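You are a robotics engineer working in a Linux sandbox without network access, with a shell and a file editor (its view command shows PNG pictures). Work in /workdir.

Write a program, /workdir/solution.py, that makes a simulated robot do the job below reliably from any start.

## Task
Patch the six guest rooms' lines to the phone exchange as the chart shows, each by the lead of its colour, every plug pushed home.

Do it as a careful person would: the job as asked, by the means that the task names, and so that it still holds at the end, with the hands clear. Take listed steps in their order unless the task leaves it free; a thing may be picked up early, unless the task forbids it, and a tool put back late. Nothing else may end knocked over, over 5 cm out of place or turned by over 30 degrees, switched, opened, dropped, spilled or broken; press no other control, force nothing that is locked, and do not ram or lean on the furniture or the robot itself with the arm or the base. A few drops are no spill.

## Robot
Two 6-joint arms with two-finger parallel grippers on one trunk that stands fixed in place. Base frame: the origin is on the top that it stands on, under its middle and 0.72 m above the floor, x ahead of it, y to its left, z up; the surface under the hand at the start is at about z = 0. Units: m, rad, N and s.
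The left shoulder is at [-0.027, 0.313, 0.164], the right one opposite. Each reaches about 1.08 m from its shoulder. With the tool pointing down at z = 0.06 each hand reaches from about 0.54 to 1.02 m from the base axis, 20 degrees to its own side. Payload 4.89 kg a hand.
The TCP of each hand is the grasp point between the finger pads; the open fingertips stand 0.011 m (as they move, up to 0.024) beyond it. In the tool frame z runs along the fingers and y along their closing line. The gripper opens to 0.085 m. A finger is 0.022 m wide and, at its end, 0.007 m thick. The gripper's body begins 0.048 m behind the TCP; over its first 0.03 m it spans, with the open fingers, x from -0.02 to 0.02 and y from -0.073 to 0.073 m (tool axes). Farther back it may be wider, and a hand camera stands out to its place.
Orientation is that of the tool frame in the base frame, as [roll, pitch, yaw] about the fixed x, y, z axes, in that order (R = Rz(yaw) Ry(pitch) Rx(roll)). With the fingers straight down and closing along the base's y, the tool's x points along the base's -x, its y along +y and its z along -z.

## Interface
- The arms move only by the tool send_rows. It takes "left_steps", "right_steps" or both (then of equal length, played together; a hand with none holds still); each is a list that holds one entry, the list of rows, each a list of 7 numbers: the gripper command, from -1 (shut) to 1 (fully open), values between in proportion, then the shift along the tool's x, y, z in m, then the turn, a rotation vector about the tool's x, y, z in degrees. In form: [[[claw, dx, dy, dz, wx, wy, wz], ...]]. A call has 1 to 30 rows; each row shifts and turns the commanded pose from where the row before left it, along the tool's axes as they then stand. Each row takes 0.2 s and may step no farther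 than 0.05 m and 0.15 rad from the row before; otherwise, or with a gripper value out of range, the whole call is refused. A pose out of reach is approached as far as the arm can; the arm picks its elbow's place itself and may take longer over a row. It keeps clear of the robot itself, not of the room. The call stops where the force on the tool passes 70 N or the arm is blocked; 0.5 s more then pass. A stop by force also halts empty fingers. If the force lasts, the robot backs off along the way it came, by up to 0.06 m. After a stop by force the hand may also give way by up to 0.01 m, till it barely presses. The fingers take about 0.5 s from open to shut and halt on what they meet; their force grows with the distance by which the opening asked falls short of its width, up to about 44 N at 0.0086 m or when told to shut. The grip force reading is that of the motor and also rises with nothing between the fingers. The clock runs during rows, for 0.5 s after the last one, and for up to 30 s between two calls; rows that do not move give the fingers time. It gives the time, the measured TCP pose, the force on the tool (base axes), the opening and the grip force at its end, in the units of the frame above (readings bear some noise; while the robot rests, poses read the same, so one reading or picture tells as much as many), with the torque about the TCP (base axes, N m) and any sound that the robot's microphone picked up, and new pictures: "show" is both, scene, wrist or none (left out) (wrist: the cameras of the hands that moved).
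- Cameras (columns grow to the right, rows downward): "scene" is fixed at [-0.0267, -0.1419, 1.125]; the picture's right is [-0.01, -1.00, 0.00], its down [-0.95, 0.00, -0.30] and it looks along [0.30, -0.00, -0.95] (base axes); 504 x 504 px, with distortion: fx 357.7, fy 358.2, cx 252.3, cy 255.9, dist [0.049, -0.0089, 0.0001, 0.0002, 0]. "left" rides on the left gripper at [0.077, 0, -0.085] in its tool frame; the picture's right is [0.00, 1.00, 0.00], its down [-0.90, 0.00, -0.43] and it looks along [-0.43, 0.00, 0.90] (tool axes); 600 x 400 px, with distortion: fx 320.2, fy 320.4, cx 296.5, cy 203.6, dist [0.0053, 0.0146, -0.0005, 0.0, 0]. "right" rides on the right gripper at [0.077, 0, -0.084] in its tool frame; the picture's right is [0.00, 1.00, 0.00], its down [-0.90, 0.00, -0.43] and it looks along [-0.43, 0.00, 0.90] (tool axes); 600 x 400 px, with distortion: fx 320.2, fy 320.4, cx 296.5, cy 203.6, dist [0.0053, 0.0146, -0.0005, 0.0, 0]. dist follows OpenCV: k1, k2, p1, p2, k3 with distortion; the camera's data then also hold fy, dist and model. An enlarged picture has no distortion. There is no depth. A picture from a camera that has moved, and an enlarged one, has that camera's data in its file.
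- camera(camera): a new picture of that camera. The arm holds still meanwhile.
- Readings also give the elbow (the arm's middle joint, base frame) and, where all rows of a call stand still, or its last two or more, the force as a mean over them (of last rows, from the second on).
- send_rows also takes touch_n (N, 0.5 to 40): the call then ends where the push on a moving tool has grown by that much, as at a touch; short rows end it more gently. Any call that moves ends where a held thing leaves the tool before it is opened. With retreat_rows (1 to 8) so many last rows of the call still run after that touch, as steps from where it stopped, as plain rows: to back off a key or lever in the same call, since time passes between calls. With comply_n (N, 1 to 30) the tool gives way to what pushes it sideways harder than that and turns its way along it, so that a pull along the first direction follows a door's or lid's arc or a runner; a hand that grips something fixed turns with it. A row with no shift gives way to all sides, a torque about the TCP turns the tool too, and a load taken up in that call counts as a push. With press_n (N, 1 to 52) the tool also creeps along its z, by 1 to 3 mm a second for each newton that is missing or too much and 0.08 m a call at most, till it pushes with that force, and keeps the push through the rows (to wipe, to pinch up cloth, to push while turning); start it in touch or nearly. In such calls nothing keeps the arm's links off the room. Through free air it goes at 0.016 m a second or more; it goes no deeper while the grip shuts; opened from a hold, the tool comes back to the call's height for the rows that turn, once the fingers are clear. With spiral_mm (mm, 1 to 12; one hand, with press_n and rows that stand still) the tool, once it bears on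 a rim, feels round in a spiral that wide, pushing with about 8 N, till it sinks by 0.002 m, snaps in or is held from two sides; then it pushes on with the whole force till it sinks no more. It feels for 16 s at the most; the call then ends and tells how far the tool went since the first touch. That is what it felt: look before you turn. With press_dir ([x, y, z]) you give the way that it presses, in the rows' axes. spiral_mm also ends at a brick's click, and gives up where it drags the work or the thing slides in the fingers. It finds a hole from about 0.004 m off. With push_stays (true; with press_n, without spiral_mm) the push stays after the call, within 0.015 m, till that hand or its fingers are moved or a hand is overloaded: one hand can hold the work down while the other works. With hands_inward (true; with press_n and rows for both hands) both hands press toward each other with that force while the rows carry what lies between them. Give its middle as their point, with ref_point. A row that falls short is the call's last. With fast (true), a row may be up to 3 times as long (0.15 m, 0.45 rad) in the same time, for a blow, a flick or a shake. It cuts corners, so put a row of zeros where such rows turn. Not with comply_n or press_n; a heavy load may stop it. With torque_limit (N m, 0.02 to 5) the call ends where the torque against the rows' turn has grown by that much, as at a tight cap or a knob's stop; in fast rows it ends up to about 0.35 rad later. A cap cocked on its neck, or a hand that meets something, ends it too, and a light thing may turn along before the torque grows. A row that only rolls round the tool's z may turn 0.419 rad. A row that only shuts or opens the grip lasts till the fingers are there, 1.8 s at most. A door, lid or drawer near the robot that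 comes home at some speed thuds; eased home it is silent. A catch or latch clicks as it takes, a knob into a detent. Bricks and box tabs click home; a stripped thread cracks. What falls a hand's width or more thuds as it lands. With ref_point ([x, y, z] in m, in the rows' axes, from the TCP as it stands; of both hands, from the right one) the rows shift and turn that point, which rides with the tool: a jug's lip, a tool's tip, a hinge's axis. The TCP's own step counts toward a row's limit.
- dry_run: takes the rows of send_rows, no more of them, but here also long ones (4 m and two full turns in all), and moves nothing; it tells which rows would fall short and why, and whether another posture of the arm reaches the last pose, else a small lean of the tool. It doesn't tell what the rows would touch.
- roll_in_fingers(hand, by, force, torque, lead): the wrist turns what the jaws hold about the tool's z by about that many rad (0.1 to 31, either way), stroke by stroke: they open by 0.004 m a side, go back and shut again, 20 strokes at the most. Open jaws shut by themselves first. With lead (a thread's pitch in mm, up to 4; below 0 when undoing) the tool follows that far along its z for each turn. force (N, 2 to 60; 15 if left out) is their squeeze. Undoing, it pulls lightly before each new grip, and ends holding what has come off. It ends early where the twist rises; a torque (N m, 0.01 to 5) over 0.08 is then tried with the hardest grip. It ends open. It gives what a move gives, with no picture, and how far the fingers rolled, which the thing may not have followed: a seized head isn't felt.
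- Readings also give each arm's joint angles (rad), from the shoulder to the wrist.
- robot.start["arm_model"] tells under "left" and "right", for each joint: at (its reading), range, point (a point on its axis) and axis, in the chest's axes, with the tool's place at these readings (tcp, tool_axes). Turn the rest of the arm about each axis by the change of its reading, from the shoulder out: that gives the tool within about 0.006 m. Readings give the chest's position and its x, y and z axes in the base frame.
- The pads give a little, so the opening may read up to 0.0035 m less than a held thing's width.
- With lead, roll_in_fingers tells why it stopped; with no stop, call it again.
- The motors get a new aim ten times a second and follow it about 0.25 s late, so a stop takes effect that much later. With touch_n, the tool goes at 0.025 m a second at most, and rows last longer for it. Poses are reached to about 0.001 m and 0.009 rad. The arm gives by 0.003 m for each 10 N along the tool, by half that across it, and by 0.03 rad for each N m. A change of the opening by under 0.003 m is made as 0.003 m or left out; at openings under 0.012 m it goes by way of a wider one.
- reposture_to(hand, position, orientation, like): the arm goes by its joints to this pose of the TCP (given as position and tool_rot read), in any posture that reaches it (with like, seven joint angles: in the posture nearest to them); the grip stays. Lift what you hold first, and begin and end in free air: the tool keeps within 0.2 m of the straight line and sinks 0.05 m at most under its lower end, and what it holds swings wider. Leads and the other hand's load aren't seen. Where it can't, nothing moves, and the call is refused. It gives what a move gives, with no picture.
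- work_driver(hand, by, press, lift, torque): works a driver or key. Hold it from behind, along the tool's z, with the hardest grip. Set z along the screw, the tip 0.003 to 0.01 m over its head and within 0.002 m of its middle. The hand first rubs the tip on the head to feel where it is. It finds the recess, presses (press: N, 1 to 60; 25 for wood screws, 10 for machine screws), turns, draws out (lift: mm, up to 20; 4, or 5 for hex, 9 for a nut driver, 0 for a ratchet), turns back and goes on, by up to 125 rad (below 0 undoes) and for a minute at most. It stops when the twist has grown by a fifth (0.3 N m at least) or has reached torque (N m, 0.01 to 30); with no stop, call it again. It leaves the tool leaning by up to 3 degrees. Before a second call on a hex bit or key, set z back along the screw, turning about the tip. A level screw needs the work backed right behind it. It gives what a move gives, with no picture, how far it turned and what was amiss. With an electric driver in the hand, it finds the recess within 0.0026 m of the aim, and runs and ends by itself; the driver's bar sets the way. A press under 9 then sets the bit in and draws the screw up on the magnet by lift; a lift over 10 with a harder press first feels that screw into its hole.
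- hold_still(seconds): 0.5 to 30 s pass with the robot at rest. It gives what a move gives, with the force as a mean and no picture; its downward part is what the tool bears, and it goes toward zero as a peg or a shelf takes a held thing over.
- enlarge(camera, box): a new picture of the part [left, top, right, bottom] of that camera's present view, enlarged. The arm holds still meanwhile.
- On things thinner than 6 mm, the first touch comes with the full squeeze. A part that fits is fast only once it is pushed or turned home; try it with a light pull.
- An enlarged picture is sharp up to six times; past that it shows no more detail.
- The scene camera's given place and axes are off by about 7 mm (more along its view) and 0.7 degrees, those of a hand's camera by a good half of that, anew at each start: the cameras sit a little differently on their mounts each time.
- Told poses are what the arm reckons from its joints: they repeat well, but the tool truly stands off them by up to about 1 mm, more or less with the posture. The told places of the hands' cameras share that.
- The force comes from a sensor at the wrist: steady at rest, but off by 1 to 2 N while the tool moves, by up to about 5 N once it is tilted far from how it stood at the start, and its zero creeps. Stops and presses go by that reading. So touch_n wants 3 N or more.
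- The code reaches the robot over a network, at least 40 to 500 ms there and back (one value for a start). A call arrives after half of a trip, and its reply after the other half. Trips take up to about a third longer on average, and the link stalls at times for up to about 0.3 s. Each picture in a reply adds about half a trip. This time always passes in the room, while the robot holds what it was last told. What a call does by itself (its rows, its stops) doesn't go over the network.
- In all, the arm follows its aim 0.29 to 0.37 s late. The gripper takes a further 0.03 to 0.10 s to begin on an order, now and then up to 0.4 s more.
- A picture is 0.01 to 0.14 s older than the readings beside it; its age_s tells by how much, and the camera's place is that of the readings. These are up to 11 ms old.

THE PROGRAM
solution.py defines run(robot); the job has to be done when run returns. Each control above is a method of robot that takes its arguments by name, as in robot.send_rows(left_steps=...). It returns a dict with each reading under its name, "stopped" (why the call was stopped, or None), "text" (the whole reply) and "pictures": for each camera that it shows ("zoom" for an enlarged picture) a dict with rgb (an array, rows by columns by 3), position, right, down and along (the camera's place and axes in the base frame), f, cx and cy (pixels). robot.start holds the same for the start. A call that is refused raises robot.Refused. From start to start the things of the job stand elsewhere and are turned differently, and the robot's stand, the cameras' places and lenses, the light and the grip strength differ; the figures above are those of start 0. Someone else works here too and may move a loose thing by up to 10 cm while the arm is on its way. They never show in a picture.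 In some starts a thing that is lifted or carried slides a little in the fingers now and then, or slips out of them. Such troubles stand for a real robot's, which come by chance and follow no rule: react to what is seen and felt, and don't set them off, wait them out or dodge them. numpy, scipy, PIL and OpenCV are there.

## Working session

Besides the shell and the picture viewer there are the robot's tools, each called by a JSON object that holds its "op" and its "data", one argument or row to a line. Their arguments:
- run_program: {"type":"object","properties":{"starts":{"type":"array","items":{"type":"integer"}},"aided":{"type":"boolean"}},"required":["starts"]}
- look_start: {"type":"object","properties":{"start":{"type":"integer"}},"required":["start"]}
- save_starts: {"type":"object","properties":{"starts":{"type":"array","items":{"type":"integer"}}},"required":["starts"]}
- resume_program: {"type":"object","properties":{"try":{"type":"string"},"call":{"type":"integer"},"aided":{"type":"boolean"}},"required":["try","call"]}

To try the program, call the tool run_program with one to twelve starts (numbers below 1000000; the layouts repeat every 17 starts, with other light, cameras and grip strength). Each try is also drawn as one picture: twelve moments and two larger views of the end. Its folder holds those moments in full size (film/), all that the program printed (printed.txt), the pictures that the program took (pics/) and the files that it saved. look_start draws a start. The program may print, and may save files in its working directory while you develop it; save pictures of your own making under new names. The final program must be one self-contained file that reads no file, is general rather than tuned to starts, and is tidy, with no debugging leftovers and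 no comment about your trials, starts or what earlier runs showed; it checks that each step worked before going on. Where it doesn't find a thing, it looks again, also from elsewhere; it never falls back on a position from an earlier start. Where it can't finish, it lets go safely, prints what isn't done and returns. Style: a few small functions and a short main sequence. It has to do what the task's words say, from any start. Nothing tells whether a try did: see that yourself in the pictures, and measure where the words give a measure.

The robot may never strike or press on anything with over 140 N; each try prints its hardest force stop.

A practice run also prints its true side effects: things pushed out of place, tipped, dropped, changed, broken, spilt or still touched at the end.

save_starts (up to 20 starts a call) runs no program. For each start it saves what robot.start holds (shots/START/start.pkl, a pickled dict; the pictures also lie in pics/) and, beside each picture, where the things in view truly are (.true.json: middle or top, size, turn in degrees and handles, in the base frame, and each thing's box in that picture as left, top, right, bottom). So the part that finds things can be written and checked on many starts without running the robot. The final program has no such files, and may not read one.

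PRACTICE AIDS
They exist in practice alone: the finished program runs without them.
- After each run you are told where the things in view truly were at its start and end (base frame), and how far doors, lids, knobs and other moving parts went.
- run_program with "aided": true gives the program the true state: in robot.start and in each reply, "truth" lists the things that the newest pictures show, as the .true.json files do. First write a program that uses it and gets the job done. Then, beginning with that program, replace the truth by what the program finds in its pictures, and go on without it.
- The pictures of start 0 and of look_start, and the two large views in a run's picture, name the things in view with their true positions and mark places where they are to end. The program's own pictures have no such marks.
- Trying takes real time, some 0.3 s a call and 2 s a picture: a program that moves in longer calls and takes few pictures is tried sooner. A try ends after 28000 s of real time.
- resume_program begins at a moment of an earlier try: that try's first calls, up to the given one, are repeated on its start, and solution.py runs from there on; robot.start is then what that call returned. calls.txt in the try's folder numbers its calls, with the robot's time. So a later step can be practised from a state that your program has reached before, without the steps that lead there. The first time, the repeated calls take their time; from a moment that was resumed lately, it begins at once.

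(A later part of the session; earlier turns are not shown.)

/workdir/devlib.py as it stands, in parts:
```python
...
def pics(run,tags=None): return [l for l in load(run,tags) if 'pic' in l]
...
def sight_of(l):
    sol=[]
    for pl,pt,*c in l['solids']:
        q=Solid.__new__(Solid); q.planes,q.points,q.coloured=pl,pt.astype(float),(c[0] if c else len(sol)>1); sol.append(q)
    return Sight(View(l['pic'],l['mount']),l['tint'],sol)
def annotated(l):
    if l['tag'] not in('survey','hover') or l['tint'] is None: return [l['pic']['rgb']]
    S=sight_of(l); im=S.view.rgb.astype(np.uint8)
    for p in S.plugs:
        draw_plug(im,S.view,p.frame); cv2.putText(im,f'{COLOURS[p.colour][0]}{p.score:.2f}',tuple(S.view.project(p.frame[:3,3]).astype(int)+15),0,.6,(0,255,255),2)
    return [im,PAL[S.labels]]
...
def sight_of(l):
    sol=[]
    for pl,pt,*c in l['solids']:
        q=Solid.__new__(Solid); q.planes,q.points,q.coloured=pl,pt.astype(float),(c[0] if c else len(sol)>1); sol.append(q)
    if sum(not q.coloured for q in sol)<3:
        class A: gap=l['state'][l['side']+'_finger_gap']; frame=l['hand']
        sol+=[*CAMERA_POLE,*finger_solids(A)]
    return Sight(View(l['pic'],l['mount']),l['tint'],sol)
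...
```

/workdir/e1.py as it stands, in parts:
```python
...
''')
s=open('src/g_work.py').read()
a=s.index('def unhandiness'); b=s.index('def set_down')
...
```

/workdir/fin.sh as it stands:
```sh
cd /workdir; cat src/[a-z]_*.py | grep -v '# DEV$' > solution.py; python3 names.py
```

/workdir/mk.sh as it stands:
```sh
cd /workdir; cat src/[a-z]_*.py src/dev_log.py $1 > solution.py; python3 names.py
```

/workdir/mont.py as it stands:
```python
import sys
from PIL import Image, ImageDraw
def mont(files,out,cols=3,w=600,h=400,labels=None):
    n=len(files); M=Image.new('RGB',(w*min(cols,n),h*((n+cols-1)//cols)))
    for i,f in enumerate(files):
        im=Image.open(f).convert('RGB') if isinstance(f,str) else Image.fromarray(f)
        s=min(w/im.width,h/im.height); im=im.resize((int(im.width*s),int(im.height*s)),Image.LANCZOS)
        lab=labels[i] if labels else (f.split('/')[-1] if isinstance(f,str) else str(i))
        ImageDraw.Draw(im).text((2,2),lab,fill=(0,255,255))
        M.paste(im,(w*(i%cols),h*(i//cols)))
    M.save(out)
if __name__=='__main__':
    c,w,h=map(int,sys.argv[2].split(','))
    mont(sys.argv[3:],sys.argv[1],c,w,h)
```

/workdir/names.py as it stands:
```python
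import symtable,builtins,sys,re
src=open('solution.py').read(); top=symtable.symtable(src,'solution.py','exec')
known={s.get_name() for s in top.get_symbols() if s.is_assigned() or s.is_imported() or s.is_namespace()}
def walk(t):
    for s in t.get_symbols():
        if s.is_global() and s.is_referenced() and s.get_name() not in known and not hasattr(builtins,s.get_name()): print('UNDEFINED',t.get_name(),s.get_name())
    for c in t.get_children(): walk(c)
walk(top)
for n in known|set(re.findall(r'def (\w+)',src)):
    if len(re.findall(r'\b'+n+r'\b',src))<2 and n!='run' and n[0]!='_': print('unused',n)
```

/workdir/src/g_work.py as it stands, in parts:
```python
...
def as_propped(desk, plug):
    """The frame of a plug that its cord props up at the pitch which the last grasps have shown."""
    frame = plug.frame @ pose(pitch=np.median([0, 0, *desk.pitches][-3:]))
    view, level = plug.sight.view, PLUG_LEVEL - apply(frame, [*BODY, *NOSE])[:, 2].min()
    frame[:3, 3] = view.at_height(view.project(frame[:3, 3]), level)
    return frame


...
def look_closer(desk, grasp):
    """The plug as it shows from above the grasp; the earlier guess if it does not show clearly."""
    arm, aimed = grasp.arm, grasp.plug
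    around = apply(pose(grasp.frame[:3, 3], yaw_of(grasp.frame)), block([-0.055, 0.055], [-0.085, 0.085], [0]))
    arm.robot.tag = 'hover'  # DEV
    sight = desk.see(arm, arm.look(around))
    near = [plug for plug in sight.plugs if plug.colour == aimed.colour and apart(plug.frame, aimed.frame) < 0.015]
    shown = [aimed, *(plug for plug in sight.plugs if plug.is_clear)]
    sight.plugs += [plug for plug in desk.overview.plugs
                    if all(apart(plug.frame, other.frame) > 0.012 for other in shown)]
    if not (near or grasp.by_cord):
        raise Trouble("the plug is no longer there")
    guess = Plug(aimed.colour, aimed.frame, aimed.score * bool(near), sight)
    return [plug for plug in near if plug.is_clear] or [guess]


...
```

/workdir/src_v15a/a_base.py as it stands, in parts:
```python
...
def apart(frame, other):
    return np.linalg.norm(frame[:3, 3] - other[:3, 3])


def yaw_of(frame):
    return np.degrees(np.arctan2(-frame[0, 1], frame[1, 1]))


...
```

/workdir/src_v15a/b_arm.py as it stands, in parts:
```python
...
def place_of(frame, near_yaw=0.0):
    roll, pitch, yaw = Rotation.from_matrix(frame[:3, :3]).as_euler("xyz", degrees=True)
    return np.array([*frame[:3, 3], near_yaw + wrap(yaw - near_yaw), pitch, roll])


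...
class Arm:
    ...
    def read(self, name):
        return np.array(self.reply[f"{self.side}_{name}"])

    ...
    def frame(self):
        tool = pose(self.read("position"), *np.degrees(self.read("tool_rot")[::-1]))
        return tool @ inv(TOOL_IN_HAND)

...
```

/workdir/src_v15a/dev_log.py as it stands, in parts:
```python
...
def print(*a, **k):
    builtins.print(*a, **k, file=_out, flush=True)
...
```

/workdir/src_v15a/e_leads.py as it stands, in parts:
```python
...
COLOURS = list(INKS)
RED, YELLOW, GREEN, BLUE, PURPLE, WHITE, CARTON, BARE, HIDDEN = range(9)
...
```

View /workdir/v/a.png

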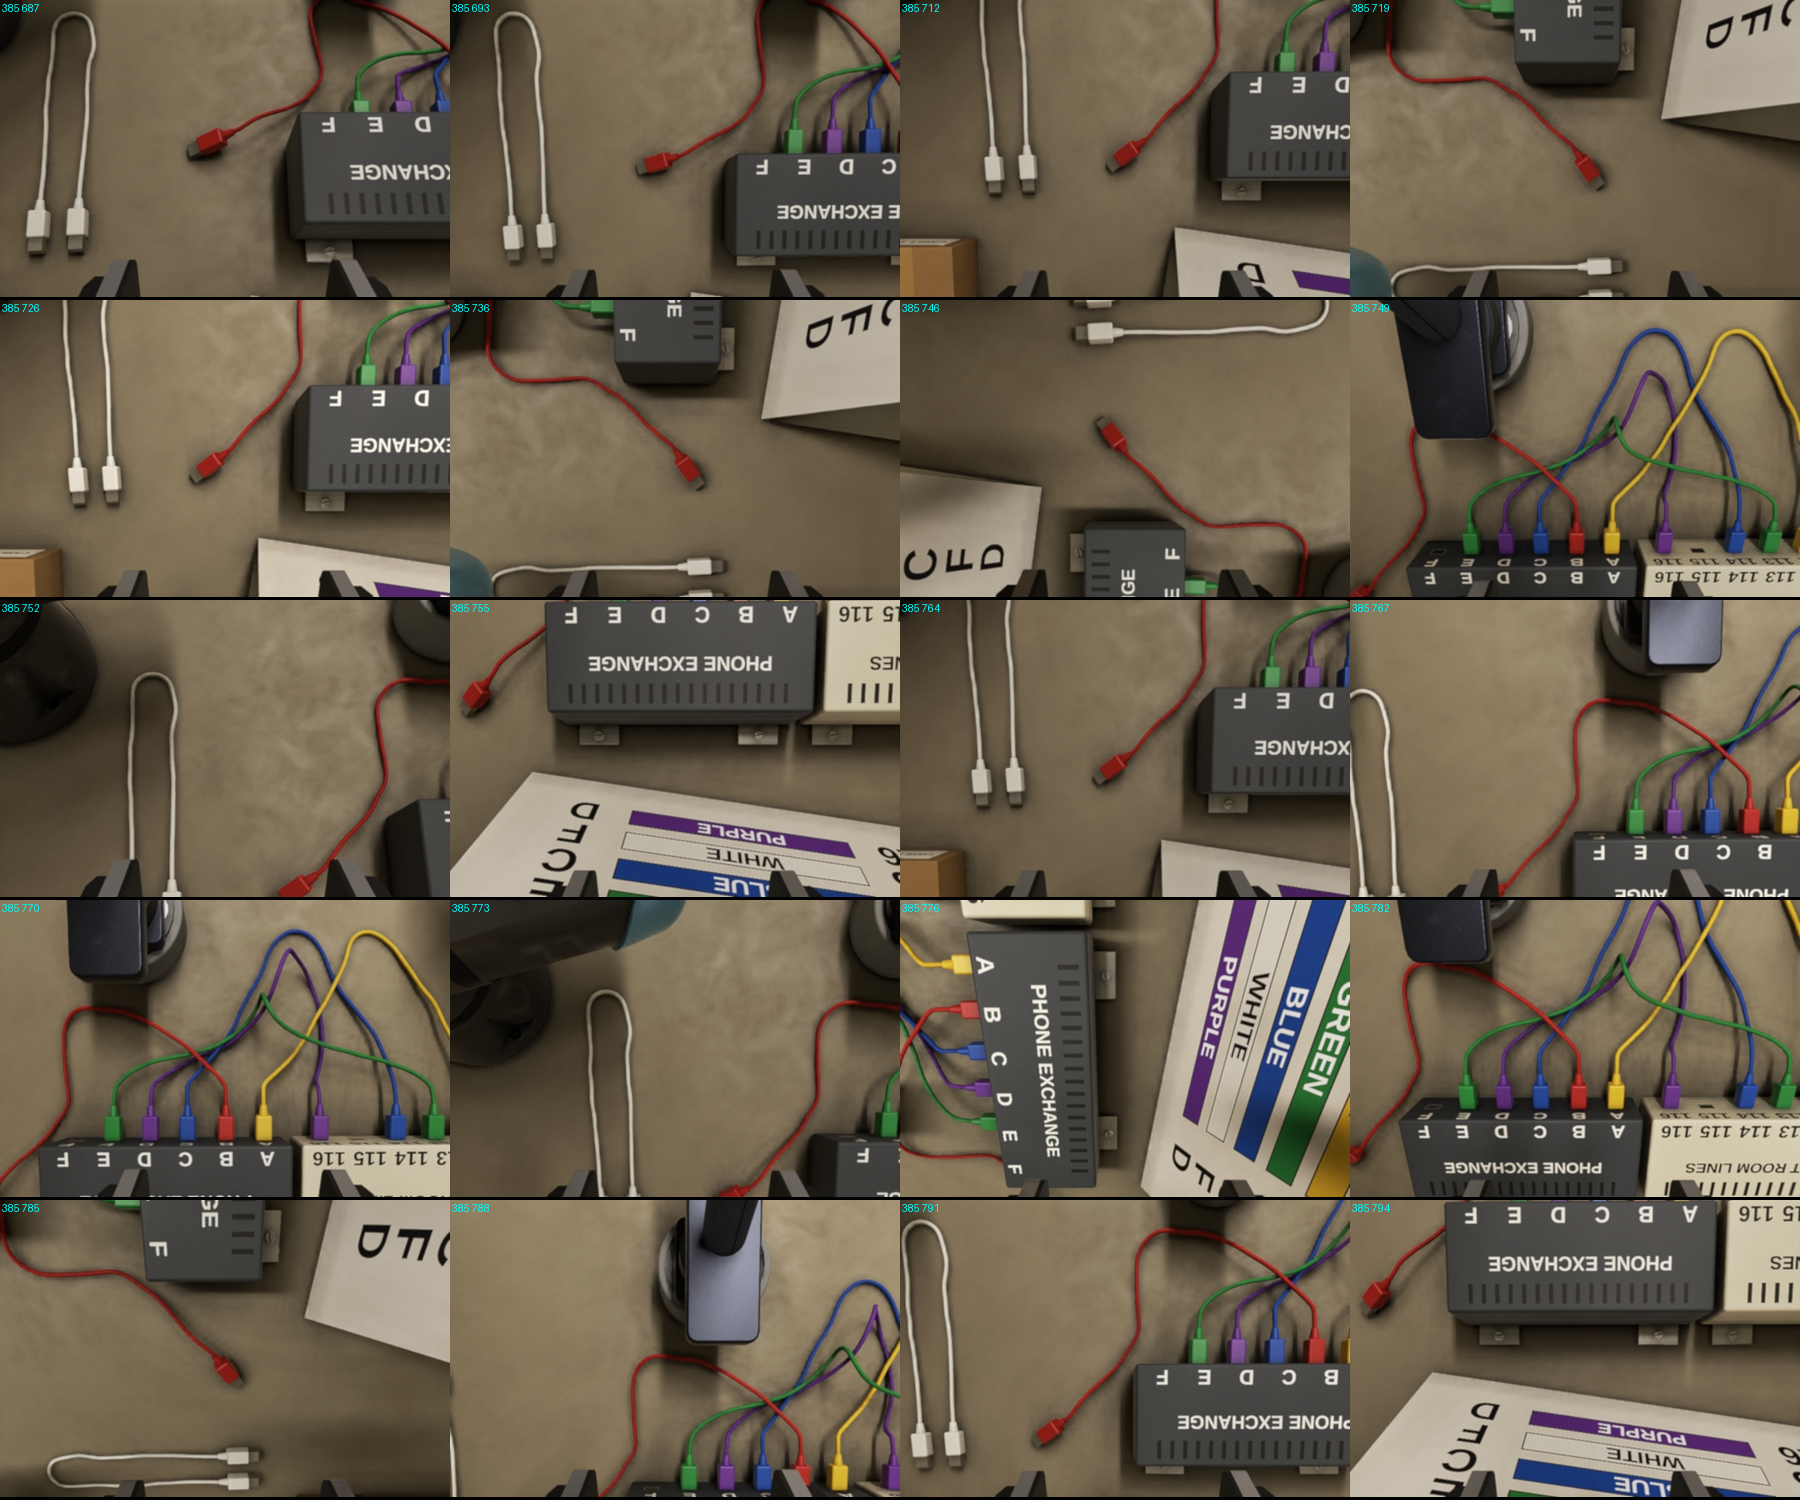

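```bash
cd /workdir && cat devlib.py; python3 - <<'E'
from devlib import *
ims=[];lab=[]
for l in pics('runs/047_start385','hover')[:12]:
    S=sight_of(l); print(l['n'],place_of(l['hand']).round(3),[(COLOURS[p.colour],round(p.score,2),(p.frame[:3,3]*1e3).round(),round(yaw_of(p.frame))) for p in S.plugs if p.colour==RED], S.view.frame[:3,3].round(3))
    ims.append(annotated(l)[0]); lab.append(str(l['n']))
mont(ims,'v/a.png',4,450,300,lab)
E
```

```text
import glob,pickle,sys,time,re
for f in sorted(glob.glob('/workdir/src/[a-z]_*.py')): exec(compile(open(f).read(),f,'exec'))
from mont import mont
np.set_printoptions(precision=2,suppress=True,linewidth=220)
def load(run,tags=None):
    out=[]
    for name in sorted(glob.glob((run if '/' in run else 'runs/'+run)+'/log*.pkl')):
        f=open(name,'rb')
        while True:
            try: l=pickle.load(f)
            except EOFError: break
            if 'pic' in l:
                if tags and not l['tag'].startswith(tags): continue
                l['pic']['rgb']=cv2.imdecode(l['pic']['rgb'],1)
            elif out and out[-1]['n']==l['n']:
                l.pop('tag'); out[-1].update(l); continue
            else: continue
            out.append(l)
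    return out
def pics(run,tags=None): return [l for l in load(run,tags) if 'pic' in l]
def show(L,out='v/a.png',cols=5,w=390): mont([l['pic']['rgb'] for l in L],out,cols,w,w*2//3,[f"{l['n']} {l['side']} {l['tag']}" for l in L])
PAL=np.array([(255,0,0),(255,220,0),(0,200,0),(0,80,255),(170,0,220),(255,255,255),(160,90,20),(70,70,70),(0,0,0)],np.uint8)
def draw_plug(im,v,F,col=(0,255,255)):
    for part in (BODY,NOSE,BOOT):
        cv2.polylines(im,[cv2.convexHull(np.round(v.project(apply(F,part))*16).astype(np.int32))],True,col,1,cv2.LINE_AA,4)
def sight_of(l):
    sol=[]
    for pl,pt,*c in l['solids']:
        q=Solid.__new__(Solid); q.planes,q.points,q.coloured=pl,pt.astype(float),(c[0] if c else len(sol)>1); sol.append(q)
    return Sight(View(l['pic'],l['mount']),l['tint'],sol)
def annotated(l):
    if l['tag'] not in('survey','hover') or l['tint'] is None: return [l['pic']['rgb']]
    S=sight_of(l); im=S.view.rgb.astype(np.uint8)
    for p in S.plugs:
        draw_plug(im,S.view,p.frame); cv2.putText(im,f'{COLOURS[p.colour][0]}{p.score:.2f}',tuple(S.view.project(p.frame[:3,3]).astype(int)+15),0,.6,(0,255,255),2)
    return [im,PAL[S.labels]]
_so=sight_of
def sight_of(l):
    sol=[]
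    for pl,pt,*c in l['solids']:
        q=Solid.__new__(Solid); q.planes,q.points,q.coloured=pl,pt.astype(float),(c[0] if c else len(sol)>1); sol.append(q)
    if sum(not q.coloured for q in sol)<3:
        class A: gap=l['state'][l['side']+'_finger_gap']; frame=l['hand']
        sol+=[*CAMERA_POLE,*finger_solids(A)]
    return Sight(View(l['pic'],l['mount']),l['tint'],sol)
def desk_at(run,n):
    """Desk rebuilt from a log at picture n (dry runs always pass)."""
    L=pics(run); l=[x for x in L if x['n']>=n and 'solids' in x][0]
    st=pickle.load(open('shots/0/start.pkl','rb'))
    class Fake:
        Refused=KeyError; start=st; tag=''; n=0; state={'time':0}
        def camera(s,camera): return {'pictures':{camera:st['pictures'][camera]}}
        def dry_run(s,**k): return {'text':''}
        def note(s,**k): pass
    desk=Desk(Fake())
    for a in desk.arms: a.boxes=l['boxes']; a.reply=l['state']; a.table_tint=l['tint']; a.aim=a.place_for(a.frame)
    desk.middle=l['boxes'][0]@shift(y=-BOX_SPACING/2); desk.solids=[]
    for pl,pt,c in l['solids'][:3]:
        q=Solid.__new__(Solid); q.planes,q.points,q.coloured=pl,pt.astype(float),c; desk.solids.append(q)
    arm=desk.arms[l['side']=='right']; desk.working={arm}; arm.gap=l['state'][l['side']+'_finger_gap']
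    desk.wanted={Jack(b,k):c for c,ks in enumerate([(0,1),(1,0),(2,4),(3,2),(5,3),(4,5)]) for b,k in enumerate(ks)}
    T=open('runs/'+run+'/out.txt').read()
    for m in re.finditer(r"reach (\w+) (\[.*\])",T):
        for j,s in zip(ALL_JACKS,eval(m.group(2))): desk.hands[j]+=[(desk.arms[m.group(1)=='right'],JACK_GRIPS[int(i)]) for i in s]
    for p in re.split(r'\n(?=\w+ -> )',T)[1:]:
        m=re.match(r'\w+ -> (\w+ \w+)  call (\d+)',p)
        if int(m.group(2))<l['n']-12 and ' in at' in p: desk.seat([j for j in ALL_JACKS if str(j)==m.group(1)][0])
    S=sight_of(l); desk.overview=S
    return desk,S,l
641 [  0.22  -0.15   0.08 116.   -14.72   0.09] [('red', np.float64(0.89), array([ 211., -137.,    7.]), -64)] [ 0.27 -0.25  0.17]
664 [  0.32  -0.2    0.09 123.97 -14.78  -0.02] [('red', np.float64(0.9), array([ 309., -180.,    7.]), -51)] [ 0.38 -0.28  0.17]
690 [  0.23  -0.18   0.08 118.12 -36.5   -0.02] [('red', np.float64(0.8), array([ 200., -131.,    7.]), -73)] [ 0.29 -0.29  0.12]
699 [  0.22  -0.17   0.09 -72.8   -0.12   0.09] [('red', np.float64(0.87), array([ 210., -147.,    7.]), -75)] [ 0.19 -0.1   0.2 ]
715 [  0.29  -0.19   0.08 127.   -36.61  -0.09] [('red', np.float64(0.86), array([ 257., -149.,    7.]), -56)] [ 0.37 -0.29  0.12]
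723 [  0.29  -0.2    0.08 125.91 -36.73  -0.09] [('red', np.float64(0.86), array([ 258., -149.,    7.]), -56)] [ 0.37 -0.3   0.12]
729 [  0.29  -0.19   0.08 126.72 -36.5    0.09] [('red', np.float64(0.85), array([ 258., -149.,    7.]), -56)] [ 0.37 -0.29  0.12]
740 [  0.29  -0.19   0.08 126.08 -36.61  -0.03] [('red', np.float64(0.86), array([ 257., -149.,    7.]), -56)] [ 0.37 -0.29  0.12]
758 [  0.3   -0.19   0.08 140.92 -36.61  -0.09] [('red', np.float64(0.85), array([ 255., -153.,    7.]), -51)] [ 0.4  -0.27  0.12]
779 [ 0.17  0.08  0.09  0.02 -3.21  0.09] [('red', np.float64(0.53), array([196.,  88.,   7.]), -2)] [0.08 0.08 0.2 ]
797 [  0.3   -0.19   0.08 143.1  -36.73  -0.32] [('red', np.float64(0.83), array([ 255., -153.,    7.]), -51)] [ 0.4  -0.26  0.12]
824 [  0.29  -0.19   0.08 135.02 -36.38   0.21] [('red', np.float64(0.85), array([ 256., -151.,    7.]), -53)] [ 0.39 -0.28  0.12]
```

View /workdir/v/a.png

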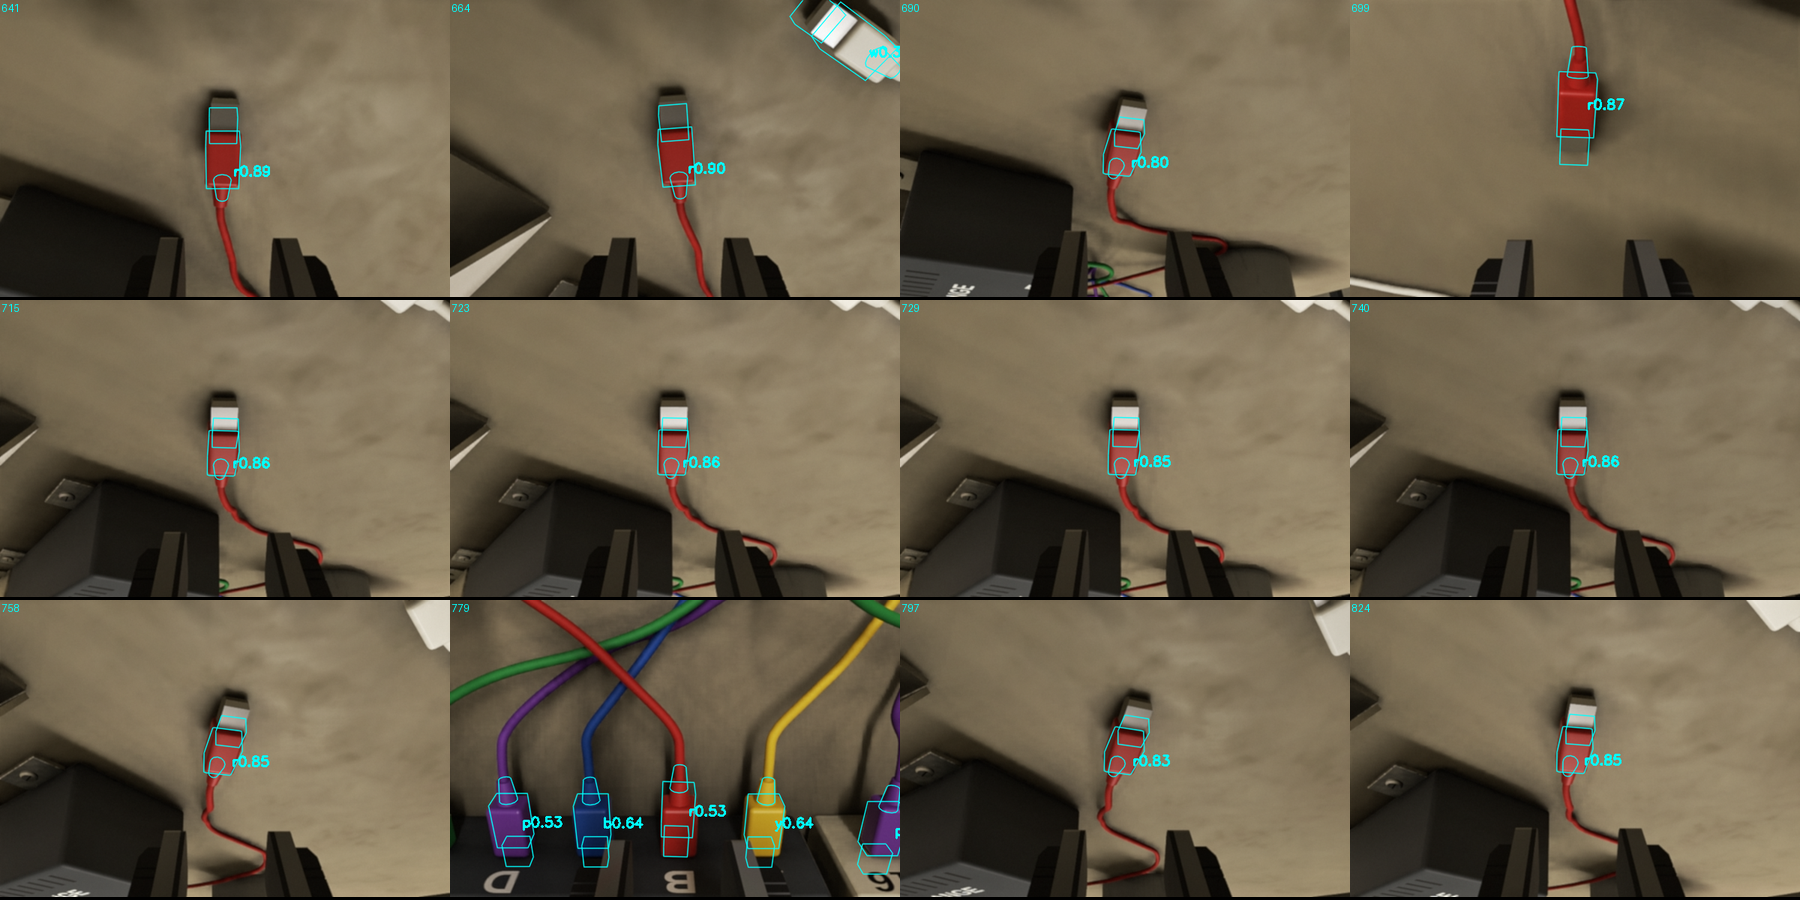

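```bash
cd /workdir && python3 - <<'E'
p='src/g_work.py'; s=open(p).read()
a="""    near = [plug for plug in sight.plugs if plug.colour == aimed.colour and apart(plug.frame, aimed.frame) < 0.015]
"""
assert a in s
s=s.replace(a,"""    near = [plug for plug in sight.plugs
            if plug.colour == aimed.colour and apart(as_propped(desk, plug), as_propped(desk, aimed)) < 0.015]
""")
open(p,'w').write(s)
E
python3 rs.py 044_start385 632 'global CAP
CAP = 220
patch(desk, RED)
finish(desk)'
```

```text
unused meddle
[False, True, True, True, False, True, False, True, False, True, True, False]
```

{"op": "resume_program", "data": {
  "try": "044_start385",
  "call": 632
}}

```text
start 385: the program ran to its end; ended at 957 s after 7 calls; force stops 0; side effects: phones red lead is still touched; picture: runs/048_start385/film.png
truly, at the start (base frame, m): red patch lead middle [0.253, -0.238, 0.003]; red phone plug middle [0.374, -0.211, 0.007], turned -81.0 degrees; red phone plug middle [0.379, -0.245, 0.007], turned -81.0 degrees; yellow patch lead middle [0.281, 0.539, 0.003]; yellow phone plug middle [0.403, 0.569, 0.007], turned -84.0 degrees; yellow phone plug middle [0.407, 0.535, 0.007], turned -84.0 degrees; blue patch lead middle [0.311, 0.488, 0.004]; blue phone plug middle [0.438, 0.5, 0.007], turned -88.0 degrees; blue phone plug middle [0.433, 0.466, 0.007], turned -90.0 degrees; white patch lead middle [0.16, -0.286, 0.003]; white phone plug middle [0.284, -0.264, 0.007], turned -87.0 degrees; white phone plug middle [0.285, -0.298, 0.007], turned -87.0 degrees; purple patch lead middle [0.287, 0.425, 0.003]; purple phone plug middle [0.412, 0.418, 0.007], turned -97.0 degrees; purple phone plug middle [0.407, 0.384, 0.007], turned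 -102.0 degrees; patch chart middle [0.469, 0.078, 0.133], turned -98.0 degrees
truly, at the end (base frame, m): red patch lead middle [0.115, -0.017, 0.012]; red phone plug middle [0.194, 0.087, 0.03], turned -90.0 degrees; red phone plug middle [0.216, -0.147, 0.013], turned -157.0 degrees; yellow patch lead middle [0.084, 0.229, 0.013]; yellow phone plug middle [0.195, 0.321, 0.03], turned -90.0 degrees; yellow phone plug middle [0.194, 0.123, 0.03], turned -90.0 degrees; green patch lead middle [0.12, 0.129, 0.028]; green phone plug middle [0.194, -0.021, 0.03], turned -91.0 degrees; green phone plug middle [0.195, 0.285, 0.03], turned -89.0 degrees; blue patch lead middle [0.083, 0.154, 0.011]; blue phone plug middle [0.195, 0.249, 0.03], turned -90.0 degrees; blue phone plug middle [0.194, 0.051, 0.03], turned -90.0 degrees; white patch lead middle [0.16, -0.286, 0.003]; white phone plug middle [0.284, -0.264, 0.007], turned -87.0 degrees; white phone plug middle [0.285, -0.298, 0.007], turned -87.0 degrees; purple patch lead middle [0.1, 0.123, 0.021]
```

```bash
cd /workdir && ls runs/048_start385; grep -rl "still touched" runs/*/*.txt runs/*/*.json 2>/dev/null | head; python3 rs.py 044_start385 632 'global CAP
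CAP = 430
patch(desk, RED)
finish(desk)'
```

```text
calls.txt
dry.txt
film
film.png
log.pkl
out.txt
pics
printed.txt
solution.py
unused meddle
[False, True, True, True, False, True, False, True, False, True, True, False]
```

View /workdir/runs/048_start385/film.png

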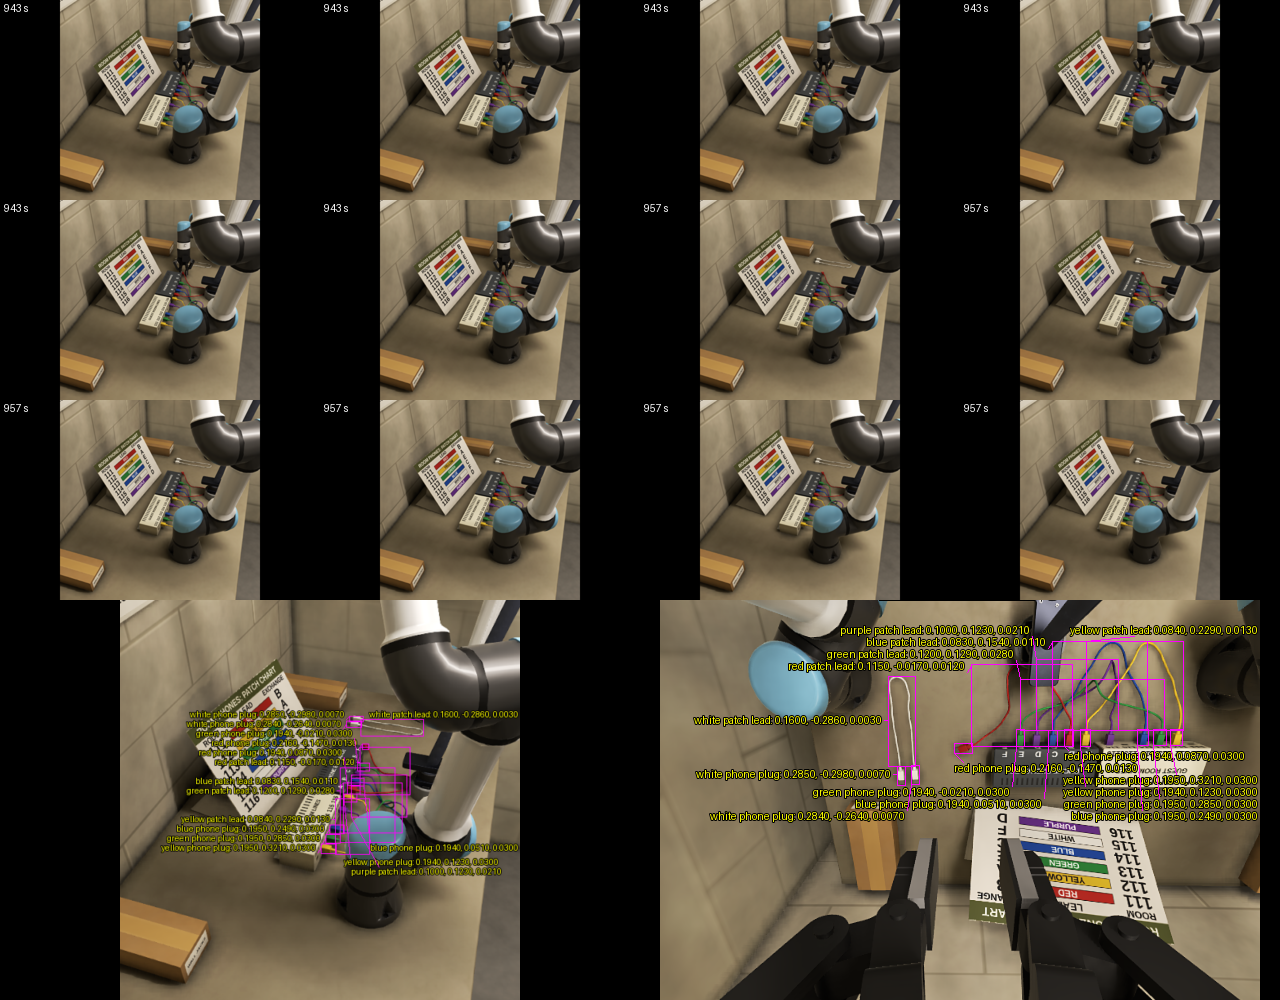

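{"op": "resume_program", "data": {
  "try": "044_start385",
  "call": 632
}}

```text
start 385: the program ran to its end; ended at 1220 s after 81 calls; force stops 0; side effects: none; picture: runs/049_start385/film.png
truly, at the start (base frame, m): red patch lead middle [0.253, -0.238, 0.003]; red phone plug middle [0.374, -0.211, 0.007], turned -81.0 degrees; red phone plug middle [0.379, -0.245, 0.007], turned -81.0 degrees; yellow patch lead middle [0.281, 0.539, 0.003]; yellow phone plug middle [0.403, 0.569, 0.007], turned -84.0 degrees; yellow phone plug middle [0.407, 0.535, 0.007], turned -84.0 degrees; blue patch lead middle [0.311, 0.488, 0.004]; blue phone plug middle [0.438, 0.5, 0.007], turned -88.0 degrees; blue phone plug middle [0.433, 0.466, 0.007], turned -90.0 degrees; white patch lead middle [0.16, -0.286, 0.003]; white phone plug middle [0.284, -0.264, 0.007], turned -87.0 degrees; white phone plug middle [0.285, -0.298, 0.007], turned -87.0 degrees; purple patch lead middle [0.287, 0.425, 0.003]; purple phone plug middle [0.412, 0.418, 0.007], turned -97.0 degrees; purple phone plug middle [0.407, 0.384, 0.007], turned -102.0 degrees; patch chart middle [0.469, 0.078, 0.133], turned -98.0 degrees
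truly, at the end (base frame, m): red patch lead middle [0.1, 0.209, 0.019]; red phone plug middle [0.194, 0.087, 0.03], turned -91.0 degrees; red phone plug middle [0.195, 0.357, 0.03], turned -90.0 degrees; yellow patch lead middle [0.085, 0.229, 0.011]; yellow phone plug middle [0.195, 0.321, 0.03], turned -90.0 degrees; yellow phone plug middle [0.194, 0.123, 0.03], turned -90.0 degrees; green patch lead middle [0.121, 0.131, 0.028]; green phone plug middle [0.194, -0.021, 0.03], turned -91.0 degrees; green phone plug middle [0.195, 0.285, 0.03], turned -89.0 degrees; blue patch lead middle [0.084, 0.155, 0.011]; blue phone plug middle [0.195, 0.249, 0.03], turned -90.0 degrees; blue phone plug middle [0.194, 0.051, 0.03], turned -90.0 degrees; white patch lead middle [0.16, -0.286, 0.003]; white phone plug middle [0.284, -0.264, 0.007], turned -87.0 degrees; white phone plug middle [0.285, -0.298, 0.007], turned -87.0 degrees; purple patch lead middle [0.104, 0.129, 0.022]
```

```bash
cd /workdir; cat runs/049_start385/out.txt | cut -c1-170; cat endpics.py; for r in runs/04[34]_*; do s=${r##*start}; echo $r $((s%17)) $(grep calibrated $r/out.txt | tail -1 | sed 's/.*\[//'); done | sort -k3 -n
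```

```text
red -> room 111  call 635 t 948.3
  grasp right direct score 0.89 [   3. -279.    7.] [114. -15.   0.] 0.026000000000000002 
  took 0.0148 25.7

  held -0.91 x 8.2 z 9.5 pitch 21.1 gap 0.0148 
  lay 2.3 0 [ 110. -350.    7.] -46 TIPPED
red -> room 111  call 658 t 1042.8
  grasp right direct score 0.90 [  90. -323.    7.] [129. -15.   0.] 0.026000000000000002 
  took 0.0148 25.4

  held -0.26 x 7.0 z 7.7 pitch 22.1 gap 0.0148 
  lay 6.6 0 [  26. -310.    7.] -71 TIPPED
red -> room 111  call 684 t 1138.9
  grasp right direct score 0.85 [  18. -298.   17.] [118. -36.   0.] 0.026000000000000002 
  took 0.0152 25.7

  held 0.71 x 3.9 z 2.6 pitch 2.3 gap 0.0148 
    push -3.0 -> -3.0 [-0.1 -0.5  0.4] 
    push 6.0 -> 5.1 [-3.6 -0.6  0.7] 
    push 11.0 -> 7.6 [-9.8 -1.8  1.5] 
  mouth 0.0 0.0
    push 20.0 -> 12.2 [-19.9   0.7   0.1] heard: snap
    push 12.2 -> 12.2 [-1.4  0.3 -1. ] heard: snap
  in at

Not done: no plug is home in room 115.
Not done: no plug is home in exchange A.
Not done: no plug is home in exchange C.
Not done: no plug is home in exchange F.
import sys,glob,numpy as np
from PIL import Image
from mont import mont
ims=[];lab=[]
for d in sorted(glob.glob('runs/%03d_start*'%int(sys.argv[1]))):
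    Z=sorted(glob.glob(d+'/pics/*_zoom.png'),key=lambda f:int(f.split('/')[-1].split('_')[0]))
    for f in Z[-1],Z[-2]:
        a=np.array(Image.open(f).convert('RGB')); h=len(a); ims.append(a[int(h*.25):int(h*.72)]); lab.append(d[9:])
mont(ims,'v/a.png',4,450,145,lab)
runs/044_start368 11 0.2044 0.1502 -0.0002]
runs/044_start385 11 0.2047 0.15 0.0003]
runs/043_start351 11 0.2048 0.1495 -0.0003]
runs/044_start355 15 0.3039 0.0501 -0.0005]
runs/043_start353 13 0.3041 -0.0003 -0.0005]
runs/044_start347 7 0.3042 -0.1501 -0.0001]
runs/044_start350 10 0.3042 0.0493 0. ]
runs/043_start341 1 0.3043 0.0996 -0. ]
runs/044_start369 12 0.3043 0.1501 -0. ]
runs/044_start349 9 0.3044 -0.1504 -0.0004]
runs/044_start387 13 0.3046 0.0001 -0.0002]
runs/043_start346 6 0.3047 0.1499 0. ]
runs/043_start348 8 0.3047 -0.15 -0. ]
runs/043_start354 14 0.3047 -0.1511 0.0001]
runs/043_start342 2 0.3048 0.0501 0.0001]
runs/043_start344 4 0.3048 -0.15 0.0003]
runs/044_start365 8 0.3048 -0.149 -0.0002]
runs/043_start345 5 0.3049 0.1505 0.0003]
runs/044_start356 16 0.3049 0.1498 -0.0002]
runs/043_start352 12 0.305 0.1487 0.0006]
runs/044_start370 13 0.305 0.0004 0.0001]
runs/043_start340 0 0.3051 -0.1502 0.0001]
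runs/043_start343 3 0.3051 0.1502 0. ]
runs/044_start371 14 0.3054 -0.15 0.001 ]
```

```bash
cd /workdir && rm -rf src_v15a && cp -r src src_v15 && sh fin.sh && cp solution.py final_v15.py && sh mk.sh && python3 - <<'E'
from devlib import *
ims=[];lab=[]
for r in sorted(glob.glob('runs/0[234]*_start*')):
    s=int(r.split('start')[1])
    if s%17==11 and glob.glob(r+'/log*.pkl') and "LEFT []" in open(r+'/out.txt').read():
        l=pics(r,'survey')[-1]; ims.append(l['pic']['rgb']); lab.append(r)
print(len(ims)); mont(ims[-9:],'v/a.png',3,600,400,lab[-9:])
E
```

```text
unused meddle
11
```

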